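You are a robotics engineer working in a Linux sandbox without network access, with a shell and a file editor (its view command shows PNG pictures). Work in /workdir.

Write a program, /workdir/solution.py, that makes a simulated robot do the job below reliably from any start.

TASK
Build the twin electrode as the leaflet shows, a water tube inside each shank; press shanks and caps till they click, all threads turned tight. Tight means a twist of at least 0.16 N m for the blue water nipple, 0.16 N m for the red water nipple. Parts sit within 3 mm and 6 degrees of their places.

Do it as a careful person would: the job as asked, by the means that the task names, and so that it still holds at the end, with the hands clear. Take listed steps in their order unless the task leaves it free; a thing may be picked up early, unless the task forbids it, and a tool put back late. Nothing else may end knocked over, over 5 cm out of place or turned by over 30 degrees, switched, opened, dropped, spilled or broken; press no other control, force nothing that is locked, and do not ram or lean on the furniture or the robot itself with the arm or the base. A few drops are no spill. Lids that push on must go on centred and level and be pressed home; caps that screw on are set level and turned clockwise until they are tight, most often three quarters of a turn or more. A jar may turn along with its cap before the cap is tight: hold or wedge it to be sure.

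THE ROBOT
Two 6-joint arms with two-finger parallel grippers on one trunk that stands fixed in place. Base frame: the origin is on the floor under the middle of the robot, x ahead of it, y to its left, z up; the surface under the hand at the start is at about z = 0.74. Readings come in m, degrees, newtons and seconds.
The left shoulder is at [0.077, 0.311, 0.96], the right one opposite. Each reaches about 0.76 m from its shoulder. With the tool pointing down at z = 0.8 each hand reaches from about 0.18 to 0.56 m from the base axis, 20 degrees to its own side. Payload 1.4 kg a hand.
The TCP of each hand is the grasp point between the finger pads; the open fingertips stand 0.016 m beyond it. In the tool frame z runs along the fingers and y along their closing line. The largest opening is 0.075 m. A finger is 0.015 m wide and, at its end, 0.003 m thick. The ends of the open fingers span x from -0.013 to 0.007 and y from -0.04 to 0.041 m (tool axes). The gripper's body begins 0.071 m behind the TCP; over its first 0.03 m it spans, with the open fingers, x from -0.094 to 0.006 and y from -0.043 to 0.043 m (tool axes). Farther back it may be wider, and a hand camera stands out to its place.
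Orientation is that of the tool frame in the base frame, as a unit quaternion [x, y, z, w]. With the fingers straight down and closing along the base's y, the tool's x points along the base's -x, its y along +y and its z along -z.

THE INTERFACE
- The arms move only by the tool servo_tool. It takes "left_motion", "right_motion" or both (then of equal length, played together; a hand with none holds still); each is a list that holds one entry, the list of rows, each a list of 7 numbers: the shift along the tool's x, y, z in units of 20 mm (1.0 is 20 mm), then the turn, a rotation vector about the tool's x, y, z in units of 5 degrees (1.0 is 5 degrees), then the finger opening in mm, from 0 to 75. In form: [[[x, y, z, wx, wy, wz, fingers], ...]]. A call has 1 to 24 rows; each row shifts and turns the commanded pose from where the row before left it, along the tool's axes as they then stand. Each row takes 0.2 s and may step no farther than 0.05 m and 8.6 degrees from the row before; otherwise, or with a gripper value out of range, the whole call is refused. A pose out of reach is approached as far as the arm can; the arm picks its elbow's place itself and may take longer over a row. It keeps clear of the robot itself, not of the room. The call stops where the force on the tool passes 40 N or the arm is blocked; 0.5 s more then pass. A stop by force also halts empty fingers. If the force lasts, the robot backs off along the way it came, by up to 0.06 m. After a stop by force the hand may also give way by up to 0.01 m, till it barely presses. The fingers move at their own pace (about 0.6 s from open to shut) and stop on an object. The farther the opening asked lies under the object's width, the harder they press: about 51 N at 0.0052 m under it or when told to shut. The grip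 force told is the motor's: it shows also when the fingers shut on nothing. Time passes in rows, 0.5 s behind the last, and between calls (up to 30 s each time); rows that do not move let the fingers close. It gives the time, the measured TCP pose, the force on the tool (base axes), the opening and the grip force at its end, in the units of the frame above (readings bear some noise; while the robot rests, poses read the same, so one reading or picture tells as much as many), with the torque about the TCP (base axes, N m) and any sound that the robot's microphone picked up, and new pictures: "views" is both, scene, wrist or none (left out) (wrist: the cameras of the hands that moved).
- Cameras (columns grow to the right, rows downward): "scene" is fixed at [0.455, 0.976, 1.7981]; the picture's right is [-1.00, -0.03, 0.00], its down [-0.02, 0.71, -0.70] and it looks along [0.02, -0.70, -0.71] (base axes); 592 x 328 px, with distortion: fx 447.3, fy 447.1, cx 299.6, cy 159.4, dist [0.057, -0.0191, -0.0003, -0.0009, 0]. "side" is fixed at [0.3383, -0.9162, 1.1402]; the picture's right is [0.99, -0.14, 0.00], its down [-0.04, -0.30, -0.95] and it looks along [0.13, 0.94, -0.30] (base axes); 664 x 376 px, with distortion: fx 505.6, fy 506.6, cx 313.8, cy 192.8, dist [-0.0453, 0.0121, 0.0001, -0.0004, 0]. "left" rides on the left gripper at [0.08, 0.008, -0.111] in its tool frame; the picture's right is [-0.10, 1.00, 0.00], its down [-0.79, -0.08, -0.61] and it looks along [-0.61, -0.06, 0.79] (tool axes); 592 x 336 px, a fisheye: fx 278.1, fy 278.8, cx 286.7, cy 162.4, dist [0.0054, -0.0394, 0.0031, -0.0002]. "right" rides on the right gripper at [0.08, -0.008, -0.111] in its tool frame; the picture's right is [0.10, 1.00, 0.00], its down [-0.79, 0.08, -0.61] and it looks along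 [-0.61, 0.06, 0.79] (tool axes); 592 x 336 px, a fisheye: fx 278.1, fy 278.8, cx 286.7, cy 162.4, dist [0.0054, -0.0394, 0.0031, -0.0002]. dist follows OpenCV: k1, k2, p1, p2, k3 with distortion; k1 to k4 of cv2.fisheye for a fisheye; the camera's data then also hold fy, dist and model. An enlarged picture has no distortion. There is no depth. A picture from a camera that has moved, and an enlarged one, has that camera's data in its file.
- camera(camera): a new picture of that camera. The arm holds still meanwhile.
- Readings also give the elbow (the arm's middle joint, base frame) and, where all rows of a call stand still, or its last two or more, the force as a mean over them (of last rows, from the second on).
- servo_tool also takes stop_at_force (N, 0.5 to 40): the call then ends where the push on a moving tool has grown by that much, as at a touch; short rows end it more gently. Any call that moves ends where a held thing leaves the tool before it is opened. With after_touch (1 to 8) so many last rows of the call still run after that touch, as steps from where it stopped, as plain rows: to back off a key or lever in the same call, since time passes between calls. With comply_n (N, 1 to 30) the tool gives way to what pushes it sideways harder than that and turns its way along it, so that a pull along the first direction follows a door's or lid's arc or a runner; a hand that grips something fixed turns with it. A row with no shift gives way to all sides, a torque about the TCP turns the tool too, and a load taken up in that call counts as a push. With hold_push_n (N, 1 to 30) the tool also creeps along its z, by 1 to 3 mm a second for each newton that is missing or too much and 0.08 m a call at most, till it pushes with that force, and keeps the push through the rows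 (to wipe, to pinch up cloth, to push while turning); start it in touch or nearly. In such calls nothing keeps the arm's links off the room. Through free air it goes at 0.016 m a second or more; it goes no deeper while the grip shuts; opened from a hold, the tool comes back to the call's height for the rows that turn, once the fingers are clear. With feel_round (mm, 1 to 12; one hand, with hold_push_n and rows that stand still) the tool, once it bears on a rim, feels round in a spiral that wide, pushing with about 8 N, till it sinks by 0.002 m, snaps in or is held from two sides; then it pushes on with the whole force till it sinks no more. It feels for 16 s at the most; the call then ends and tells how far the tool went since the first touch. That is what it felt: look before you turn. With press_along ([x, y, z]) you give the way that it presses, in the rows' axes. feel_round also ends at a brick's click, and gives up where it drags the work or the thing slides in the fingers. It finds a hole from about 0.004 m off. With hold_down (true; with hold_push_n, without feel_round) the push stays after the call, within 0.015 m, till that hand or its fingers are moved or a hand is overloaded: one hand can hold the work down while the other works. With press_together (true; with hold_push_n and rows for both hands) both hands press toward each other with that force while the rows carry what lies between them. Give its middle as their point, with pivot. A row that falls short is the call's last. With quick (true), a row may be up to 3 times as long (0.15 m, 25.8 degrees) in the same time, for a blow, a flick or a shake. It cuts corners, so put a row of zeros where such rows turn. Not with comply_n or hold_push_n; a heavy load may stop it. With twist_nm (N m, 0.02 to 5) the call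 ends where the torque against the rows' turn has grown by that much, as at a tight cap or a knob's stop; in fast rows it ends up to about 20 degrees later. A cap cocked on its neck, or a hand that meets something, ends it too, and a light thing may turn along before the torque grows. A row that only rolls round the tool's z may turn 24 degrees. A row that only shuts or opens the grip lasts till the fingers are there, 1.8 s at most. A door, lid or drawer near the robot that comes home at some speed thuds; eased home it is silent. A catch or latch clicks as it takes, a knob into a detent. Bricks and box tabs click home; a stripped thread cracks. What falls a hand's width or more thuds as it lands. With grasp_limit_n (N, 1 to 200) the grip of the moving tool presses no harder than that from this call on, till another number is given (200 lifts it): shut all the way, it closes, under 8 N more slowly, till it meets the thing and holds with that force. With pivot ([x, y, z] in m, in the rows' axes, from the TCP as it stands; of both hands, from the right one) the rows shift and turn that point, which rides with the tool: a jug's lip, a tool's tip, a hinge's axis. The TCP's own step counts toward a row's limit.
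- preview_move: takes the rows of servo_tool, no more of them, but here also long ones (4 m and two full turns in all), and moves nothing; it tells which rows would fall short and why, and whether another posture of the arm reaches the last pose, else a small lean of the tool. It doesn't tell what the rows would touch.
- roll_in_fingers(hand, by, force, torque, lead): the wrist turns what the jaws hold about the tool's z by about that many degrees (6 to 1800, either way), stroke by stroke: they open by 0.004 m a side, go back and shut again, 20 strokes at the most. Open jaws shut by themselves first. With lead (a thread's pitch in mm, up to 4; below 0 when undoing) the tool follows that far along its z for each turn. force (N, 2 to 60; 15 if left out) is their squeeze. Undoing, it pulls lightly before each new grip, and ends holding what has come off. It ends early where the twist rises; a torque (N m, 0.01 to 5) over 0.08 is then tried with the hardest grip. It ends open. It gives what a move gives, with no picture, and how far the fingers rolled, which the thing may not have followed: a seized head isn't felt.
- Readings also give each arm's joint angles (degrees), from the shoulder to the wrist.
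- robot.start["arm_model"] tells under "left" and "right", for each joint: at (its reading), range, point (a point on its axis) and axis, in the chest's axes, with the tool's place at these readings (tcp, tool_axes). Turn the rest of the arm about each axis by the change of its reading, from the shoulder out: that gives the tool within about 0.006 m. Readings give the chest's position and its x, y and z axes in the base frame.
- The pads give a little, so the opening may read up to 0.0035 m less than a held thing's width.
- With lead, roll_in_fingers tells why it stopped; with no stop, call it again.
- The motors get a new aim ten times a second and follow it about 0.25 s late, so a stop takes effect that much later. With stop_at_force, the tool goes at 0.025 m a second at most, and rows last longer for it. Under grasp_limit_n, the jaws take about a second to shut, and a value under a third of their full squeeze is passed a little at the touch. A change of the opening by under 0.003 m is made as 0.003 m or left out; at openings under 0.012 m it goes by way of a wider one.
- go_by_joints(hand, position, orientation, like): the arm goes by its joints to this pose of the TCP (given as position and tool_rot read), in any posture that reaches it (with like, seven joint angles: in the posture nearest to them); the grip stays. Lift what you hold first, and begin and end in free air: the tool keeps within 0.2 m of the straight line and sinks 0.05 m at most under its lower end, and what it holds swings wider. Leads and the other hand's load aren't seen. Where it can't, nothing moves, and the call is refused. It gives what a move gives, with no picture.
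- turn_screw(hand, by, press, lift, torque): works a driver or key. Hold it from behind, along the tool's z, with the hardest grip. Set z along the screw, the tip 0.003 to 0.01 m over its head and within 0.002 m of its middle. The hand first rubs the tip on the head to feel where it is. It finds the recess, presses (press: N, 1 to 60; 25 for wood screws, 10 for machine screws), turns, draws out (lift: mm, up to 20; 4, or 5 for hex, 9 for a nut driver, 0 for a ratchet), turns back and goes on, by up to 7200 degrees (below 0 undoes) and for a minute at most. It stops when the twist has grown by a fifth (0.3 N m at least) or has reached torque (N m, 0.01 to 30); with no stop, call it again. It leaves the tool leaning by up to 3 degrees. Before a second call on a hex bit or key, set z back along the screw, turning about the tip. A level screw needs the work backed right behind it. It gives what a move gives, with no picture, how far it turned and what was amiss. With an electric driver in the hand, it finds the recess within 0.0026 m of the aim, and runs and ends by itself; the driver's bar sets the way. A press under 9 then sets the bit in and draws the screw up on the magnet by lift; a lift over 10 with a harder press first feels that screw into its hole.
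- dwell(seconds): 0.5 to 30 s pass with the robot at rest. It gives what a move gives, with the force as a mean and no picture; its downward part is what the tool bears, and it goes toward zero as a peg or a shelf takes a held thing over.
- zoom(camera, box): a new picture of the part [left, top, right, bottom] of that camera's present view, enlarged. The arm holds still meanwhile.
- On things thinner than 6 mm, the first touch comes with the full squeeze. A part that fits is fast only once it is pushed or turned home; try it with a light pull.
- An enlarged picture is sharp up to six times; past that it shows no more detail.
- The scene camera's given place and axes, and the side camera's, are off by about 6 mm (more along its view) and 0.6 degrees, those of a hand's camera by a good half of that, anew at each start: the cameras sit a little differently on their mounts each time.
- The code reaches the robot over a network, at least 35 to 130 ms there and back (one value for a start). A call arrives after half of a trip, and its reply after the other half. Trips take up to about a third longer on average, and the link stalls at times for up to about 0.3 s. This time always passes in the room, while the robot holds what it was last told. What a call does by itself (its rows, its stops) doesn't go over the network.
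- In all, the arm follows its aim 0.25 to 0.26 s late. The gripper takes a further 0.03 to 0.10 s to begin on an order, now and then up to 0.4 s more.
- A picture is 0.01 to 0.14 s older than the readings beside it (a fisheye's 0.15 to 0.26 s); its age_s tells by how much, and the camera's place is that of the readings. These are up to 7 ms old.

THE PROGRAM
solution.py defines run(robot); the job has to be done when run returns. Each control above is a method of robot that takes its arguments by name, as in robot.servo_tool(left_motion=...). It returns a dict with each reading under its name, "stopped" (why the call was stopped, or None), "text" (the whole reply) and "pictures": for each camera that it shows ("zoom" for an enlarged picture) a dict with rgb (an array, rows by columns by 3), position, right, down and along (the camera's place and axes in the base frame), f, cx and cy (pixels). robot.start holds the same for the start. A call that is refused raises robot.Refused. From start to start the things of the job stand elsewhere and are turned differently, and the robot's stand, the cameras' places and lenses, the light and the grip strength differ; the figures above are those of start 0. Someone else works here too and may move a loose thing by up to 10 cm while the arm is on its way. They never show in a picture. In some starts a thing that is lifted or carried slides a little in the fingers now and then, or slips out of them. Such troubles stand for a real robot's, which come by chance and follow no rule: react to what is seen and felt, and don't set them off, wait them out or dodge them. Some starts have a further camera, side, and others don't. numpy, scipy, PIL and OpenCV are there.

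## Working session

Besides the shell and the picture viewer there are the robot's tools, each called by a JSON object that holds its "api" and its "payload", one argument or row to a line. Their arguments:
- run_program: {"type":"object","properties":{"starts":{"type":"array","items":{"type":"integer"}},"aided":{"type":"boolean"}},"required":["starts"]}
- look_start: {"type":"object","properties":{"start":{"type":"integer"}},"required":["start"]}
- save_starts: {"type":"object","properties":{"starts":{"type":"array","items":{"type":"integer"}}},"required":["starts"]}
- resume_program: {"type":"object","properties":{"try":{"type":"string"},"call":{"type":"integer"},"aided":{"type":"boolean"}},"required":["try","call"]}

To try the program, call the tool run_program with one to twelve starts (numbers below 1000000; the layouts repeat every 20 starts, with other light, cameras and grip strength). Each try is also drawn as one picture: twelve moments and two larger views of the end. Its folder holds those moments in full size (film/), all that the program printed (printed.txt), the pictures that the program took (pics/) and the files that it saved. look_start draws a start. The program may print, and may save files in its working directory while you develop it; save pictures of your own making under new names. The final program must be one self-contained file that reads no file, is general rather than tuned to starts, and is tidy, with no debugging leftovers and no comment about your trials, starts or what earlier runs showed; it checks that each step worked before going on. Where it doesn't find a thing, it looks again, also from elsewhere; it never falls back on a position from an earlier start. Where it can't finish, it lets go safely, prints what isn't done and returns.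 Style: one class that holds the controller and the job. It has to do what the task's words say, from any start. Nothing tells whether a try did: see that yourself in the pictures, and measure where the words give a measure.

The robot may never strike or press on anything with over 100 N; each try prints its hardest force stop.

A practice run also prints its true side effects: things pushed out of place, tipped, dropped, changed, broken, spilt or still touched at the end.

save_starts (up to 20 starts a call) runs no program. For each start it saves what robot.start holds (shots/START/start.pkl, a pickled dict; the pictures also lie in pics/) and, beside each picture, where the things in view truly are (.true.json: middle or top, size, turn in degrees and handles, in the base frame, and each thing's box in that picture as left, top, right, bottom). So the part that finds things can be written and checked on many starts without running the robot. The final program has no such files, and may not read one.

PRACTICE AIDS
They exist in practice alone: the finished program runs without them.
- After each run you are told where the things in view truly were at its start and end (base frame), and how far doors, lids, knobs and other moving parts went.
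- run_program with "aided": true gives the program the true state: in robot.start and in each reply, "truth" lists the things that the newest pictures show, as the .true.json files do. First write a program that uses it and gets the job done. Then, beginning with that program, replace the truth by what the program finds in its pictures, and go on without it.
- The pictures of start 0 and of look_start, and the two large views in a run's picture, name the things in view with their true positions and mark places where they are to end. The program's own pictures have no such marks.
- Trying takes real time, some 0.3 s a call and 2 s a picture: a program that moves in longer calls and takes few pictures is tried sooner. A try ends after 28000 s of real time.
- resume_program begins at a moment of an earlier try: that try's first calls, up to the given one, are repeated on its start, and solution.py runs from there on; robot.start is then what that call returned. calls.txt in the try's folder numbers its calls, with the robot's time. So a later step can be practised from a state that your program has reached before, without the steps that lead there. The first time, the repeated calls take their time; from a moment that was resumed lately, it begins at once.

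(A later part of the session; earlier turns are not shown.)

```bash
cd /workdir; cat src/00_head.py src/05_shapes.py src/10_motion.py
```

```text
"""Builds the twin electrode with two soft arms, guided by their cameras.

Lengths are in mm and angles in degrees. The world frame is the base frame, moved up to the table top.
A pose is a 4 x 4 matrix. A part's frame has its origin in the middle of its lower end and z along its axis.
"""
import itertools
import math
import re
from types import SimpleNamespace as Record

import cv2
import numpy as np
from scipy.optimize import least_squares
from scipy.spatial import ConvexHull
from scipy.spatial.transform import Rotation

RAD = math.pi / 180
TABLE = np.array([0.0, 0.0, 740.0])
HANDS = ('left', 'right')

# The arm: for each joint its place in the frame of the joint before, and its axis.
SHOULDERS = {'left': (60, 300, 220), 'right': (60, -300, 220)}
JOINTS = (((0, 0, 0), 2), ((20, 0, 0), 1), ((0, 0, 264), 1), ((-60, 0, 245), 1), ((0, 0, 74), 0), ((0, 0, 0), 2))
TCP = np.array([44.0, 0.0, 166.3])
LOWEST = np.array([-120, -60, 32, -83, -83, -113])
HIGHEST = np.array([120, 110, 168, 83, 83, 113])
STIFFNESS = np.array([75, 75, 80, 14, 14, 14]) * 1000 * RAD     # N mm per degree
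SHAKE = np.array([0.6, 1, -1, 1, 1, 1])       # a way to shake the joints that moves the TCP little
MOST_TRIM = np.array([12, 12, 12, 3, 3, 3])

# The grip. TILTS are the angles that the fingers may make with a part's axis.
TILTS = (-58, -50, -42, -34, -20, -10, 0, 10, 18, 26, 34, 42, 48, 53, 57, 63, 70, 80, 90)
PAD = 2.5               # how far the middle of the finger pads lies beside the TCP
APPROACH = 40.0         # the straight way along the fingers, to a part and away from it
STEP_UP = np.array([0.0, 0.0, 15.0])

# The holder, in its own frame: x away from the robot, y toward the blue end.
HOLDER_TOP = 52.0
HOLES = {'blue': 90.0, 'long': 33.0, 'short': -33.0, 'red': -90.0}

# Each colour as a few shades: mean and spread of log(R/G), log(B/G) and log(G), taken relative to the green table.
SHADES = {
    'table': (((0.02, 0.01, -0.1), (0.05, 0.04, 0.3)), ((0.04, 0.01, -0.6), (0.07, 0.05, 0.35))),
    'red': (((1.25, 0.02, -0.85), (0.35, 0.11, 0.45)), ((1.75, -0.3, -1.65), (0.35, 0.18, 0.4))),
    'blue': (((-0.35, 0.73, -0.75), (0.2, 0.18, 0.4)), ((-0.05, 0.7, -0.2), (0.12, 0.14, 0.3))),
    'brass': (((0.5, -0.45, -0.4), (0.12, 0.18, 0.75)), ((0.27, -0.57, -0.6), (0.11, 0.2, 0.35)),
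              ((0.75, -0.85, -0.5), (0.13, 0.3, 0.35))),
    'copper': (((0.58, 0.06, -0.3), (0.09, 0.05, 0.4)), ((0.3, -0.08, -0.6), (0.15, 0.07, 0.3)),
               ((0.4, 0.13, 0.3), (0.09, 0.05, 0.25)), ((0.85, -0.08, -1.1), (0.25, 0.1, 0.6))),
    'bronze': (((0.8, -0.25, -0.2), (0.09, 0.08, 0.25)), ((0.7, -0.35, -0.7), (0.25, 0.12, 0.3)),
               ((0.52, -0.06, 0.1), (0.16, 0.11, 0.35))),
    'white': (((0.34, 0.18, 0.2), (0.05, 0.04, 0.35)), ((0.23, 0.09, -0.4), (0.07, 0.05, 0.5))),
    'black': (((0.36, 0.25, -0.9), (0.05, 0.05, 0.35)), ((0.1, 0.08, -1.5), (0.17, 0.11, 0.45)),
              ((0.32, 0.2, -0.3), (0.05, 0.04, 0.4))),
}


def pose(shift=(0, 0, 0), turn=(0, 0, 0)):
    """The pose with this place and this rotation vector."""
    matrix = np.eye(4)
    matrix[:3, :3] = cv2.Rodrigues(np.array(turn, float) * RAD)[0]
    matrix[:3, 3] = shift
    return matrix


def inverse(matrix):
    result = np.eye(4)
    result[:3, :3] = matrix[:3, :3].T
    result[:3, 3] = -matrix[:3, 3] @ matrix[:3, :3]
    return result


def apply(matrix, points):
    return np.asarray(points, float) @ matrix[:3, :3].T + matrix[:3, 3]


def turn_of(matrix):
    return Rotation.from_matrix(matrix[:3, :3]).as_rotvec() / RAD


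def about(point, shift=(0, 0, 0), turn=(0, 0, 0)):
    """The motion that turns about a point and then shifts."""
    return pose(np.add(point, shift), turn) @ pose(np.negative(point))


def leaning(place, heading, tilt):
    """The tool pose whose fingers point down, swung by tilt toward heading, with the camera underneath."""
    return pose(place, (0, 0, heading)) @ pose(turn=(0, 180 - tilt, 0))


def euler(axes, *angles):
    """The rotations about some moving axes for all combinations of their angles, as poses."""
    turns = Rotation.from_euler(axes, list(itertools.product(*angles)), degrees=True).as_matrix()
    poses = np.tile(np.eye(4), (len(turns), 1, 1))
    poses[:, :3, :3] = turns
    return poses


def bearing(vector):
    return math.atan2(vector[1], vector[0]) / RAD


def unit(vector):
    return vector / (np.linalg.norm(vector, axis=-1, keepdims=True) + 1e-12)


def ring(radius, z, y=0.0, sides=32):
    angle = np.arange(sides) * 2 * np.pi / sides
    return np.c_[radius * np.cos(angle), y + radius * np.sin(angle), np.full(sides, z)]


def turned(*profile, sides=32):
    """The corners of a convex body of revolution, from (height, radius) pairs."""
    return np.vstack([ring(radius, z, sides=sides) for z, radius in profile])


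def box(xs, ys, zs, chamfer=0.0):
    cut = np.array([chamfer, -chamfer])
    return np.array([*itertools.product(xs + cut, ys, zs), *itertools.product(xs, ys + cut, zs)], float)


def solid(pieces, marks=(), spacing=2.0):
    """A shape made of convex (colour, corners) pieces, with their planes and with points along all edges.

    marks are (closed line, normal) pairs: rims of holes and borders of labels on the faces.
    """
    planes, lines = [], []
    for index, (_, corners) in enumerate(pieces):
        hull = ConvexHull(corners)
        planes.append(np.unique(hull.equations.round(5), axis=0))
        normal = hull.equations[:, :3]
        for face, corner in zip(*np.nonzero(hull.neighbors > np.arange(len(normal))[:, None])):
            other = hull.neighbors[face, corner]
            cosine = normal[face] @ normal[other]
            if cosine < 0.9999:
                ends = corners[np.delete(hull.simplices[face], corner)]
                lines.append([*ends[0], *ends[1], *normal[face], *normal[other], cosine < 0.72, index])
    for loop, normal in marks:
        lines += [[*a, *b, *normal, *normal, True, -1] for a, b in zip(loop, np.roll(loop, 1, axis=0))]
    lines = np.array(lines, float)
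    counts = np.ceil(np.linalg.norm(lines[:, 3:6] - lines[:, :3], axis=1) / spacing).astype(int)
    share = np.concatenate([(np.arange(count) + 0.5) / count for count in counts])[:, None]
    lines = np.repeat(lines, counts, axis=0)
    points = lines[:, :3] * (1 - share) + lines[:, 3:6] * share
    corners = np.vstack([corners for _, corners in pieces])
    centre = (corners.min(0) + corners.max(0)) / 2
    skin = np.vstack([corners, points])
    skin = skin[np.unique(np.round(skin / (2 * spacing)), axis=0, return_index=True)[1]]
    return Record(pieces=pieces, planes=np.vstack(planes), starts=np.cumsum([0] + [len(p) for p in planes[:-1]]),
                  points=points, tangents=unit(lines[:, 3:6] - lines[:, :3]), normals=lines[:, 6:12].reshape(-1, 2, 3),
                  crease=lines[:, 12] > 0, piece=lines[:, 13].astype(int), sharp=np.ones(len(points), bool), skin=skin,
                  spare=0.0, centre=centre, radius=np.linalg.norm(corners - centre, axis=1).max())


class TwinElectrode:
    """The controller of both arms and the job that they do."""

    # ------------------------------------------------------------------ what is known beforehand

    def __init__(self, robot):
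        self.robot = robot
        self.troubles = RuntimeError, ValueError, cv2.error, robot.Refused
        self.cameras = {name: Record(name=name, lens=picture, mount=self.given_pose(picture), error=np.zeros(6),
                                     tcps=[])
                        for name, picture in robot.start['pictures'].items()}
        self.arms = {name: Record(name=name, offsets=np.zeros(6), trim=np.zeros(6), bias=np.zeros(3), opening=75.0,
                                  load=None, stopped=False) for name in HANDS}
        self.sound = None
        self.read(robot.start)
        for arm in self.arms.values():
            arm.aim = arm.reading
            camera = self.cameras[arm.name]
            camera.mount = inverse(arm.reading) @ camera.mount
        self.hand_shapes = {}
        self.holder = Record(name='holder', shape=self.holder_shape(), pose=None)
        trunk = [('dark', box((0, 162), (-425, 425), (45, 125))), ('dark', box((0, 112), (-355, 355), (125, 400)))]
        self.trunk = Record(name='trunk', shape=solid(trunk, spacing=10), pose=pose())
        self.leaflet = Record(name='leaflet', shape=self.leaflet_shape(), pose=None)
        block = solid([('black', box((-25, 25), (-75, 75), (0, 21), 4))], spacing=3)
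        self.blocks = [Record(name='block', kind='block', model='block', shape=block, colour='black', area=7500,
                              width=30, length=60, spin=5, tilts=(0,), pose=None, state='loose', support=0.0)
                       for _ in range(2)]
        self.parts = self.part_list()
        self.sightings, self.finds = [], []
        self.ground, self.unseen = np.zeros((0, 3)), np.zeros(0)

    @staticmethod
    def leaflet_shape():
        sheet = [(x + back, y, z) for x, z in ((0, 0), (151, 260)) for y in (-212, 212) for back in (0, 3)]
        stand = [(x, y, z) for x, z in ((5, 0), (125, 205), (198, 0)) for y in (-203, 203)]
        shape = solid([('paper', np.array(sheet, float)), ('paper', np.array(stand, float))], spacing=5)
        shape.sharp = shape.piece == 0
        return shape

    @staticmethod
    def holder_shape():
        up, front = (0, 0, 1), (-1, 0, 0)
        marks = [(ring(6.3 if abs(y) > 50 else 9.0, HOLDER_TOP, y), up) for y in HOLES.values()]
        marks += [(ring(radius, HOLDER_TOP, HOLES['blue']), up) for radius in (14.2, 18.0)]
        marks += [(np.array([(-30, y - 18, 30.7), (-30, y + 18, 30.7), (-30, y + 18, 44.7), (-30, y - 18, 44.7)]),
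                   front) for y in HOLES.values()]
        pieces = [('orange', box((-30, 30), (-115, 115), (12, HOLDER_TOP), 4)),
                  ('steel', box((-45, 45), (-139, 139), (0, 12)))]
        bolt = turned((12, 6.2), (17, 6.2), sides=12)
        pieces += [('steel', bolt + (x, y, 0)) for x in (-34, 34) for y in (-128, 128)]
        shape = solid(pieces, marks, spacing=3)
        shape.sharp = shape.piece < 2
        return shape

    @staticmethod
    def part_list():
        """The twelve loose parts in the leaflet's order.

        tilts: the ways it is laid out on the table; fallen: the further ways it may land if it slips from the fingers.
        width and hold: diameter and height of the place to grip. depth: how far the TCP stays before that place.
        gates, release, rest and seat: the heights of its lower end where it has to pass into or over something, where
        it is let go, where it comes to rest by itself, and at home. spin: how far its turn about its axis is fitted.
        """
        def add(name, kind, pieces, bores=(), spin=0.01, weight=0.0, fallen=(), **facts):
            length = max(corners[:, 2].max() for _, corners in pieces)
            facts.setdefault('release', facts['rest'])
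            shape = solid(pieces, [(ring(radius, length * end), (0, 0, 2 * end - 1)) for end, radius in bores])
            parts.append(Record(name=name, kind=kind, hole=name.split()[0], shape=shape, length=length, spin=spin,
                                model=kind if kind in ('sleeve', 'cap') else name, colour=pieces[len(pieces) // 2][0],
                                area=length * facts['width'], weight=weight, fallen=fallen, pose=None, state='loose',
                                support=0.0, moves=0, **facts))

        parts, sizes = [], (('long', 98), ('short', 74))
        for colour in ('blue', 'red'):
            add(f'{colour} water nipple', 'nipple',
                [('brass', turned((0, 4.9), (2.2, 5.6), (10, 5.6))), (colour, turned((10, 12.6), (24, 12.6))),
                 ('brass', turned((24, 5.2), (38.3, 5.2), (40, 4.1)))],
                tilts=(90, 117, 55), width=26, hold=19, depth=10, gates=(52,), rest=48, seat=42)
        for colour in ('blue', 'red'):
            add(f'{colour} dust cap', 'dust cap', [(colour, turned((0, 9), (19, 9), (20, 8)))], [(0, 5.2)],
                tilts=(0,), fallen=(90, 180), width=18, hold=14, depth=8, gates=(82,), rest=78, seat=66)
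        for size, length in sizes:
            add(f'{size} water tube', 'tube', [('brass', turned((0, 4), (length - 4, 4)))],
                tilts=(), fallen=(90,), width=8, hold=length - 20, depth=4, gates=(36,), rest=20, seat=20)
        for size, length in sizes:
            nut = apply(pose(turn=(0, 0, 30)), turned((14, 14.4), (26, 14.4), sides=6))
            add(f'{size} shank', 'shank',
                [('copper', turned((0, 7.3), (1, 8.2), (14, 8.8))), ('copper', nut),
                 ('copper', turned((26, 10), (length - 12, 10), (length - 10, 8))),
                 ('copper', turned((length - 10, 5.4), (length, 5.4)))], spin=6, weight=length / 50,
                tilts=(93,), width=20, hold=46, depth=6, gates=(length + 16, 52), rest=39.5, seat=38)
        for size, length in sizes:
            add(f'{size} shank\'s sleeve', 'sleeve', [('white', turned((0, 14), (24, 14)))], [(0, 10.4), (1, 10.4)],
                tilts=(0,), fallen=(90,), width=28, hold=16, depth=8, gates=(length + 28,), release=length + 17,
                rest=64, seat=64)
        for size, length in sizes:
            add(f'{size} shank\'s welding cap', 'cap',
                [('bronze', turned((0, 8), (13.5, 8), (16, 7.1), (18, 5.6), (20, 3)))], [(0, 6.5), (1, 3.1)],
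                tilts=(90,), fallen=(0,), width=16, hold=10, depth=10, gates=(length + 38,), rest=length + 36,
                seat=length + 28)
        return parts

    def hand_shape(self, opening):
        """The gripper with its camera, in the tool frame."""
        opening = round(opening)
        if opening not in self.hand_shapes:
            # Cuts across a finger: z, then its span in x, then its span in y beyond half the opening.
            cuts = ((16, (-6, 5.7), (0, 2.8)), (-12, (-28.2, 6.6), (0, 7)), (-33, (-46, 6.6), (1.6, 15.7)),
                    (-56, (-92, 6.6), (2, 25)), (-66, (-92, 6.6), (2, 25)))
            pieces = [np.array([(x, side * (opening / 2 + y), z) for z, xs, ys in pair for x in xs for y in ys])
                      for pair in zip(cuts, cuts[1:]) for side in (-1, 1)]
            pieces += [box((-100, 9), (-49, 49), (-90, -58)), turned((-200, 36), (-88, 36), sides=8) + (-44, 0, 0),
                       box((-15, 66), (-14, 14), (-132, -112)), box((74, 99), (-20, 20), (-134, -108))]
            shape = solid([('dark', corners) for corners in pieces], spacing=3)
            shape.sharp = (shape.points[:, 2] > -32) & (np.abs(shape.points[:, 2] + 12) > 0.1)
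            shape.spare = np.clip(shape.skin[:, 2], 0, 6)
            self.hand_shapes[opening] = shape
        return self.hand_shapes[opening]

    # ------------------------------------------------------------------ kinematics

    @staticmethod
    def frames(arm, angles):
        """The frames of the six joints and of the tool."""
        frame, chain = pose(SHOULDERS[arm.name]), []
        for (shift, axis), angle in zip(JOINTS, angles):
            frame = frame @ pose(shift, np.eye(3)[axis] * angle)
            chain.append(frame)
        return chain + [frame @ pose(TCP)]

    def tool_at(self, arm, angles):
        return self.frames(arm, angles)[-1]

    @staticmethod
    def angles_for(arm, tool):
        """The joint angles for one or many tool poses; the elbow is straight where a pose lies too far away."""
        x, y, z = (tool[..., :3, 3] - tool[..., :3, :3] @ TCP - SHOULDERS[arm.name]).T
        swing = np.arctan2(y, x)
        cos, sin = np.cos(swing), np.sin(swing)
        across = cos * tool[..., 1, :].T - sin * tool[..., 0, :].T
        pitch = np.arctan2(cos * tool[..., 0, 2] + sin * tool[..., 1, 2], tool[..., 2, 2]) % (2 * np.pi)
        out, up = np.hypot(x, y) - 20 - 74 * np.sin(pitch), z - 74 * np.cos(pitch)
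        upper, fore = 264, math.hypot(60, 245)
        bend = np.arccos(np.clip((out ** 2 + up ** 2 - upper ** 2 - fore ** 2) / (2 * upper * fore), -1, 1))
        shoulder = np.arctan2(out, up) - np.arctan2(fore * np.sin(bend), upper + fore * np.cos(bend))
        elbow = bend + math.atan2(60, 245)
        return np.array([swing, shoulder, elbow, pitch - shoulder - elbow, -np.arcsin(np.clip(across[2], -1, 1)),
                         np.arctan2(across[0], across[1])]).T / RAD

    def slack(self, arm, tool):
        """How many degrees the joints stay inside their ranges at one or many true tool poses."""
        angles = self.angles_for(arm, tool)
        read = angles - arm.offsets
        return np.minimum(np.minimum(angles, read) - LOWEST, HIGHEST - np.maximum(angles, read)).min(axis=-1)

    # ------------------------------------------------------------------ moving

    def read(self, reply):
        """Takes in the readings of a reply. An arm's bias is what its camera has shown of their error at this spot."""
        self.reply = reply
        for name, arm in self.arms.items():
            arm.reading = pose(np.multiply(reply[name + '_position'], 1000) - TABLE)
            arm.reading[:3, :3] = Rotation.from_quat(reply[name + '_tool_rot']).as_matrix()
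            arm.angles = self.angles_for(arm, arm.reading) + arm.offsets
            arm.pose = pose(arm.bias) @ self.tool_at(arm, arm.angles)
            arm.width = reply[name + '_width'] * 1000
            arm.force, arm.moment = (np.array(reply[name + key]) for key in ('_ft_force', '_moment'))
            if arm.load:
                arm.load.pose = arm.pose @ arm.load.in_hand

    def listen(self, reply):
        """Keeps the last sound of a push fit: 'snap' as it goes home, 'pop' as it comes loose."""
        for sound in re.findall(r'\b(pop|snap|click)\b', reply['text']):
            self.sound = 'pop' if sound == 'pop' else 'snap'
        return reply

    def send(self, arm, targets, **options):
        """Steps the tool through poses given as the robot reads them. Returns why it stopped early, or None.

        Fast joints would leave the true hand behind its readings, so steps that turn a joint far are divided.
        """
        way = [arm.aim, *targets]
        counts = np.abs(np.diff(self.angles_for(arm, np.array(way)), axis=0))[:, :3].max(axis=1) / 7
        targets = [step for a, b, count in zip(way, way[1:], counts) for step in self.between(a, b, 48, 8.4, count)]
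        for first in range(0, len(targets), 24):
            way = [arm.aim, *targets[first:first + 24]]
            steps = [inverse(a) @ b for a, b in zip(way, way[1:])]
            rows = [[*(step[:3, 3] / 20).tolist(), *(turn_of(step) / 5).tolist(), float(arm.opening)] for step in steps]
            self.read(self.listen(self.robot.servo_tool(**{arm.name + '_motion': [rows]}, views='none', **options)))
            arm.aim = way[-1]
            stop = self.reply['stopped'] or next((key for key in self.reply if 'out of reach' in key), None)
            if stop:
                arm.aim, arm.stopped = arm.reading, True
                return stop
        return None

    def move(self, arm, targets, **options):
        """Like send, for a way that must not end early."""
        stop = self.send(arm, targets, **options)
        if stop:
            raise RuntimeError(f'the {arm.name} arm was stopped: {stop}')

    @staticmethod
    def between(start, end, stride, swing=8.0, least=1):
        """Poses along the straight way from start to end, without start."""
        shift, turn = end[:3, 3] - start[:3, 3], turn_of(inverse(start) @ end)
        count = math.ceil(max(np.linalg.norm(shift) / stride, np.linalg.norm(turn) / swing, least, 1))
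        return [pose(shift * k / count) @ start @ pose(turn=turn * k / count) for k in range(1, count + 1)]

    def aim_for(self, arm, tool, push=0.0):
        """The pose to ask for, so that the soft joints bear their load at a true pose and push down with a force."""
        angles, point = self.angles_for(arm, pose(-arm.bias) @ tool), apply(tool, (0, 0, 10))
        force = (0, 0, (arm.load.weight if arm.load else 0) - push)
        torques = [np.cross(frame[:3, axis], point - frame[:3, 3]) @ force
                   for frame, (_, axis) in zip(self.frames(arm, angles), JOINTS)]
        aim = self.tool_at(arm, angles - arm.offsets + torques / STIFFNESS)
        return about(aim[:3, 3], arm.trim[:3], arm.trim[3:]) @ aim

    def glide(self, arm, tool, stride=10.0):
        """Moves the tool straight to a true pose."""
        self.move(arm, self.between(arm.aim, self.aim_for(arm, tool), stride))

    def shake(self, arm, aim):
        """Goes to a pose as the robot reads it, with a fading shake that frees the joints from friction."""
        shakes = self.angles_for(arm, aim) + np.outer((0.5, -0.45, 0.4, -0.3, 0.2, -0.1, 0, 0), SHAKE)
        self.move(arm, self.between(arm.aim, aim, 6)[:-1] + [self.tool_at(arm, angles) for angles in shakes])

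    def settle(self, arm, tool, tolerance=0.5, tries=5, blocked=False):
        """Moves to a true pose nearby; what the tool misses is added to its aim as a trim.

        With blocked, something may hold the tool up, and its height is left as it comes.
        """
        if self.slack(arm, tool) < -10:
            raise RuntimeError(f'the {arm.name} arm does not reach that far')
        for _ in range(tries):
            self.shake(arm, self.aim_for(arm, tool))
            miss = np.r_[(tool - arm.pose)[:3, 3] * (1, 1, not blocked), turn_of(tool @ inverse(arm.pose))]
            if np.linalg.norm(miss[:3] * (1, 1, 0.5)) < tolerance:
                break
            arm.trim = np.clip(arm.trim + 0.7 * miss, -MOST_TRIM, MOST_TRIM)

    def settle_free(self, arm, tool):
        """Settles an empty hand in free air. What it misses there is the drift of the summed steps."""
        self.settle(arm, tool, 1.2, 3)
        arm.aim, arm.trim = about(arm.aim[:3, 3], -arm.trim[:3], -arm.trim[3:]) @ arm.aim, np.zeros(6)

    def take_stock(self, arm):
        """After a stop, or if the tool is far from its aim, learns in free air what the robot truly aims at."""
        if arm.stopped or np.linalg.norm((arm.aim - arm.reading)[:3, 3]) > 11:
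            self.shake(arm, arm.aim)
            arm.aim, arm.stopped = arm.reading, False

    def relax(self, arm):
        """Aims where the tool is, so that it presses no more."""
        self.send(arm, self.between(arm.aim, self.aim_for(arm, arm.pose), 10))

    def grip(self, arm, opening, **options):
        """Sets the fingers and waits until they are there."""
        arm.opening = min(75.0, opening)
        self.move(arm, [arm.aim] * 2, **options)

    def sweep(self, arm, start, end, stride=40.0, swing=8.0):
        """Joint angles along the way on which all joints turn evenly from start to end, without start."""
        count = 1
        while True:
            way = np.linspace(start, end, count + 1)
            tools = [self.tool_at(arm, angles) for angles in way]
            steps = [inverse(a) @ b for a, b in zip(tools, tools[1:])]
            over = max(np.abs(way[1] - way[0])[:3].max() / 6.9,
                       *(np.linalg.norm(step[:3, 3]) / stride for step in steps),
                       *(np.linalg.norm(turn_of(step)) / swing for step in steps))
            if over <= 1:
                return list(way[1:])
            count = math.ceil(count * over)

    def raised(self, arm, tool, height):
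        """Joint angles with the tool at least this high, and drawn in as far as that needs."""
        inward = unit(np.r_[np.subtract(SHOULDERS[arm.name], tool[:3, 3])[:2], 0])
        for pull in (0, 20, 50, 100, -50, -100):
            lifted = pose(inward * pull + (0, 0, height - tool[2, 3])) @ tool
            if height > tool[2, 3] and self.slack(arm, lifted) > -2:
                return self.angles_for(arm, lifted)
        return self.angles_for(arm, tool)

    def route(self, arm, tool, margin):
        """The corners of a low way to a true pose that keeps a margin to everything, or None."""
        room, opening, known = self.obstacles(arm), max(arm.width, arm.opening), {}

        def free(place):
            return self.clearance(room, place, opening, arm.load, arm)

        ends = [(place[:3, 3], free(place) - 2) for place in (arm.pose, tool)]

        def clear(place):
            allowed = [gap + 0.15 * max(0, np.linalg.norm(place[:3, 3] - at) - 30) for at, gap in ends]
            return free(place) >= min(margin, *allowed)

        def passable(start, end):
            key = *start, *end
            if key not in known:
                known[key] = all(clear(self.tool_at(arm, angles)) for angles in self.sweep(arm, start, end, 12, 5))
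            return known[key]

        home, heights = self.angles_for(arm, self.rest_pose(arm)), (0, 70, 110, 150, 190, 230, 280)
        for detour, height, *backs in itertools.product(([], [home]), heights, (0, 50), (0, 50)):
            first, last = (place @ pose((0, 0, -back)) for place, back in zip((arm.pose, tool), backs))
            if all(self.slack(arm, place) > 0 for place, back in zip((first, last), backs) if back):
                corners = [arm.angles, self.angles_for(arm, first), self.raised(arm, first, height), *detour,
                           self.raised(arm, last, height), self.angles_for(arm, last), self.angles_for(arm, tool)]
                legs = [(a, b) for a, b in zip(corners, corners[1:]) if np.abs(a - b).max() > 0.01]
                if all(passable(*leg) for leg in legs):
                    return [end for _, end in legs]
        return None

    def travel(self, arm, tool):
        """Takes the tool to a true pose, round whatever is in the way; the other arm makes room if it must."""
        other = self.other(arm)
        self.take_stock(arm)
        corners = self.route(arm, tool, 18) if self.apart(arm, tool, self.arm_balls(other, other.angles)) > 60 else None
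        if corners is None and not other.load:
            self.rest(other)
        for margin in (18, 10, 3):
            corners = self.route(arm, tool, margin) if corners is None else corners
        if corners is None:
            raise RuntimeError(f'the {arm.name} arm finds no free way')
        arm.trim, arm.bias = np.zeros(6), np.zeros(3)
        aims = [arm.aim] + [self.aim_for(arm, self.tool_at(arm, corner)) for corner in corners]
        corners = [self.angles_for(arm, aim) for aim in aims]
        steps = [step for start, end in zip(corners, corners[1:]) for step in self.sweep(arm, start, end)]
        self.move(arm, [self.tool_at(arm, step) for step in steps])

    def other(self, arm):
        return self.arms[HANDS[arm.name == 'left']]

    @staticmethod
    def rest_pose(arm):
        side = 1 if arm.name == 'left' else -1
        return leaning((250, side * 370, 260), side * 20, 0)

    def resting(self, arm):
        return np.linalg.norm(arm.pose[:3, 3] - self.rest_pose(arm)[:3, 3]) < 30

    def rest(self, arm):
        if not self.resting(arm):
            self.travel(arm, self.rest_pose(arm))

    # ------------------------------------------------------------------ keeping clear

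    def things(self):
        """All things whose place is known."""
        things = self.holder, self.trunk, self.leaflet, *self.blocks, *self.parts
        return [thing for thing in things if thing.pose is not None]

    def arm_balls(self, arm, angles):
        """Balls (x, y, z, radius) that enclose the arm from the elbow to the fingertips."""
        chain = self.frames(arm, angles)
        balls = [(2, (0, 0, 0), 55), (2, (-55, 0, 70), 45), (2, (-60, 0, 150), 45), (3, (0, 0, 0), 55),
                 (4, (0, 0, 0), 45), (4, (-65, 0, 0), 48), (6, (-44, 0, -125), 40), (6, (-44, 0, -65), 72),
                 (6, (-12, 0, -15), 48), (6, (30, 0, -120), 22), (6, (87, 0, -120), 28)]
        return np.array([[*apply(chain[link], centre), radius] for link, centre, radius in balls])

    def obstacles(self, arm, without=()):
        """What an arm has to keep clear of."""
        things = [thing for thing in self.things() if thing is not arm.load and not any(thing is t for t in without)]
        other = self.other(arm)
        return Record(points=np.vstack([apply(thing.pose, thing.shape.skin) for thing in things]),
                      large=[(inverse(thing.pose), thing.shape) for thing in things if thing.shape.radius > 60],
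                      balls=self.arm_balls(other, other.angles))

    @staticmethod
    def distance(shape, points):
        """About how far the nearest of some points lies outside a shape, up to 40."""
        points = points[np.linalg.norm(points - shape.centre, axis=1) < shape.radius + 40]
        if not len(points):
            return 40.0
        heights = points @ shape.planes[:, :3].T + shape.planes[:, 3]
        return min(40.0, np.maximum.reduceat(heights, shape.starts, axis=1).min())

    def gap(self, room, shape, place):
        """How near a shape at a pose comes to the table and the obstacles."""
        skin = apply(place, shape.skin)
        return min((skin[:, 2] + shape.spare).min(), self.distance(shape, apply(inverse(place), room.points)),
                   *(self.distance(large, apply(back, skin)) for back, large in room.large))

    def clearance(self, room, tool, opening, load=None, arm=None):
        """How near the hand comes to anything; with load also the held part, with arm also to the other arm."""
        gap = self.gap(room, self.hand_shape(opening), tool)
        if load:
            gap = min(gap, self.gap(room, load.shape, tool @ load.in_hand))
        return min(gap, self.apart(arm, tool, room.balls)) if arm else gap

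    def apart(self, arm, tool, others):
        """How near an arm with its tool at a pose comes to the balls of the other arm."""
        balls = self.arm_balls(arm, self.angles_for(arm, tool))
        return (np.linalg.norm(balls[:, None, :3] - others[:, :3], axis=2) - balls[:, 3:] - others[:, 3]).min() - 10
```

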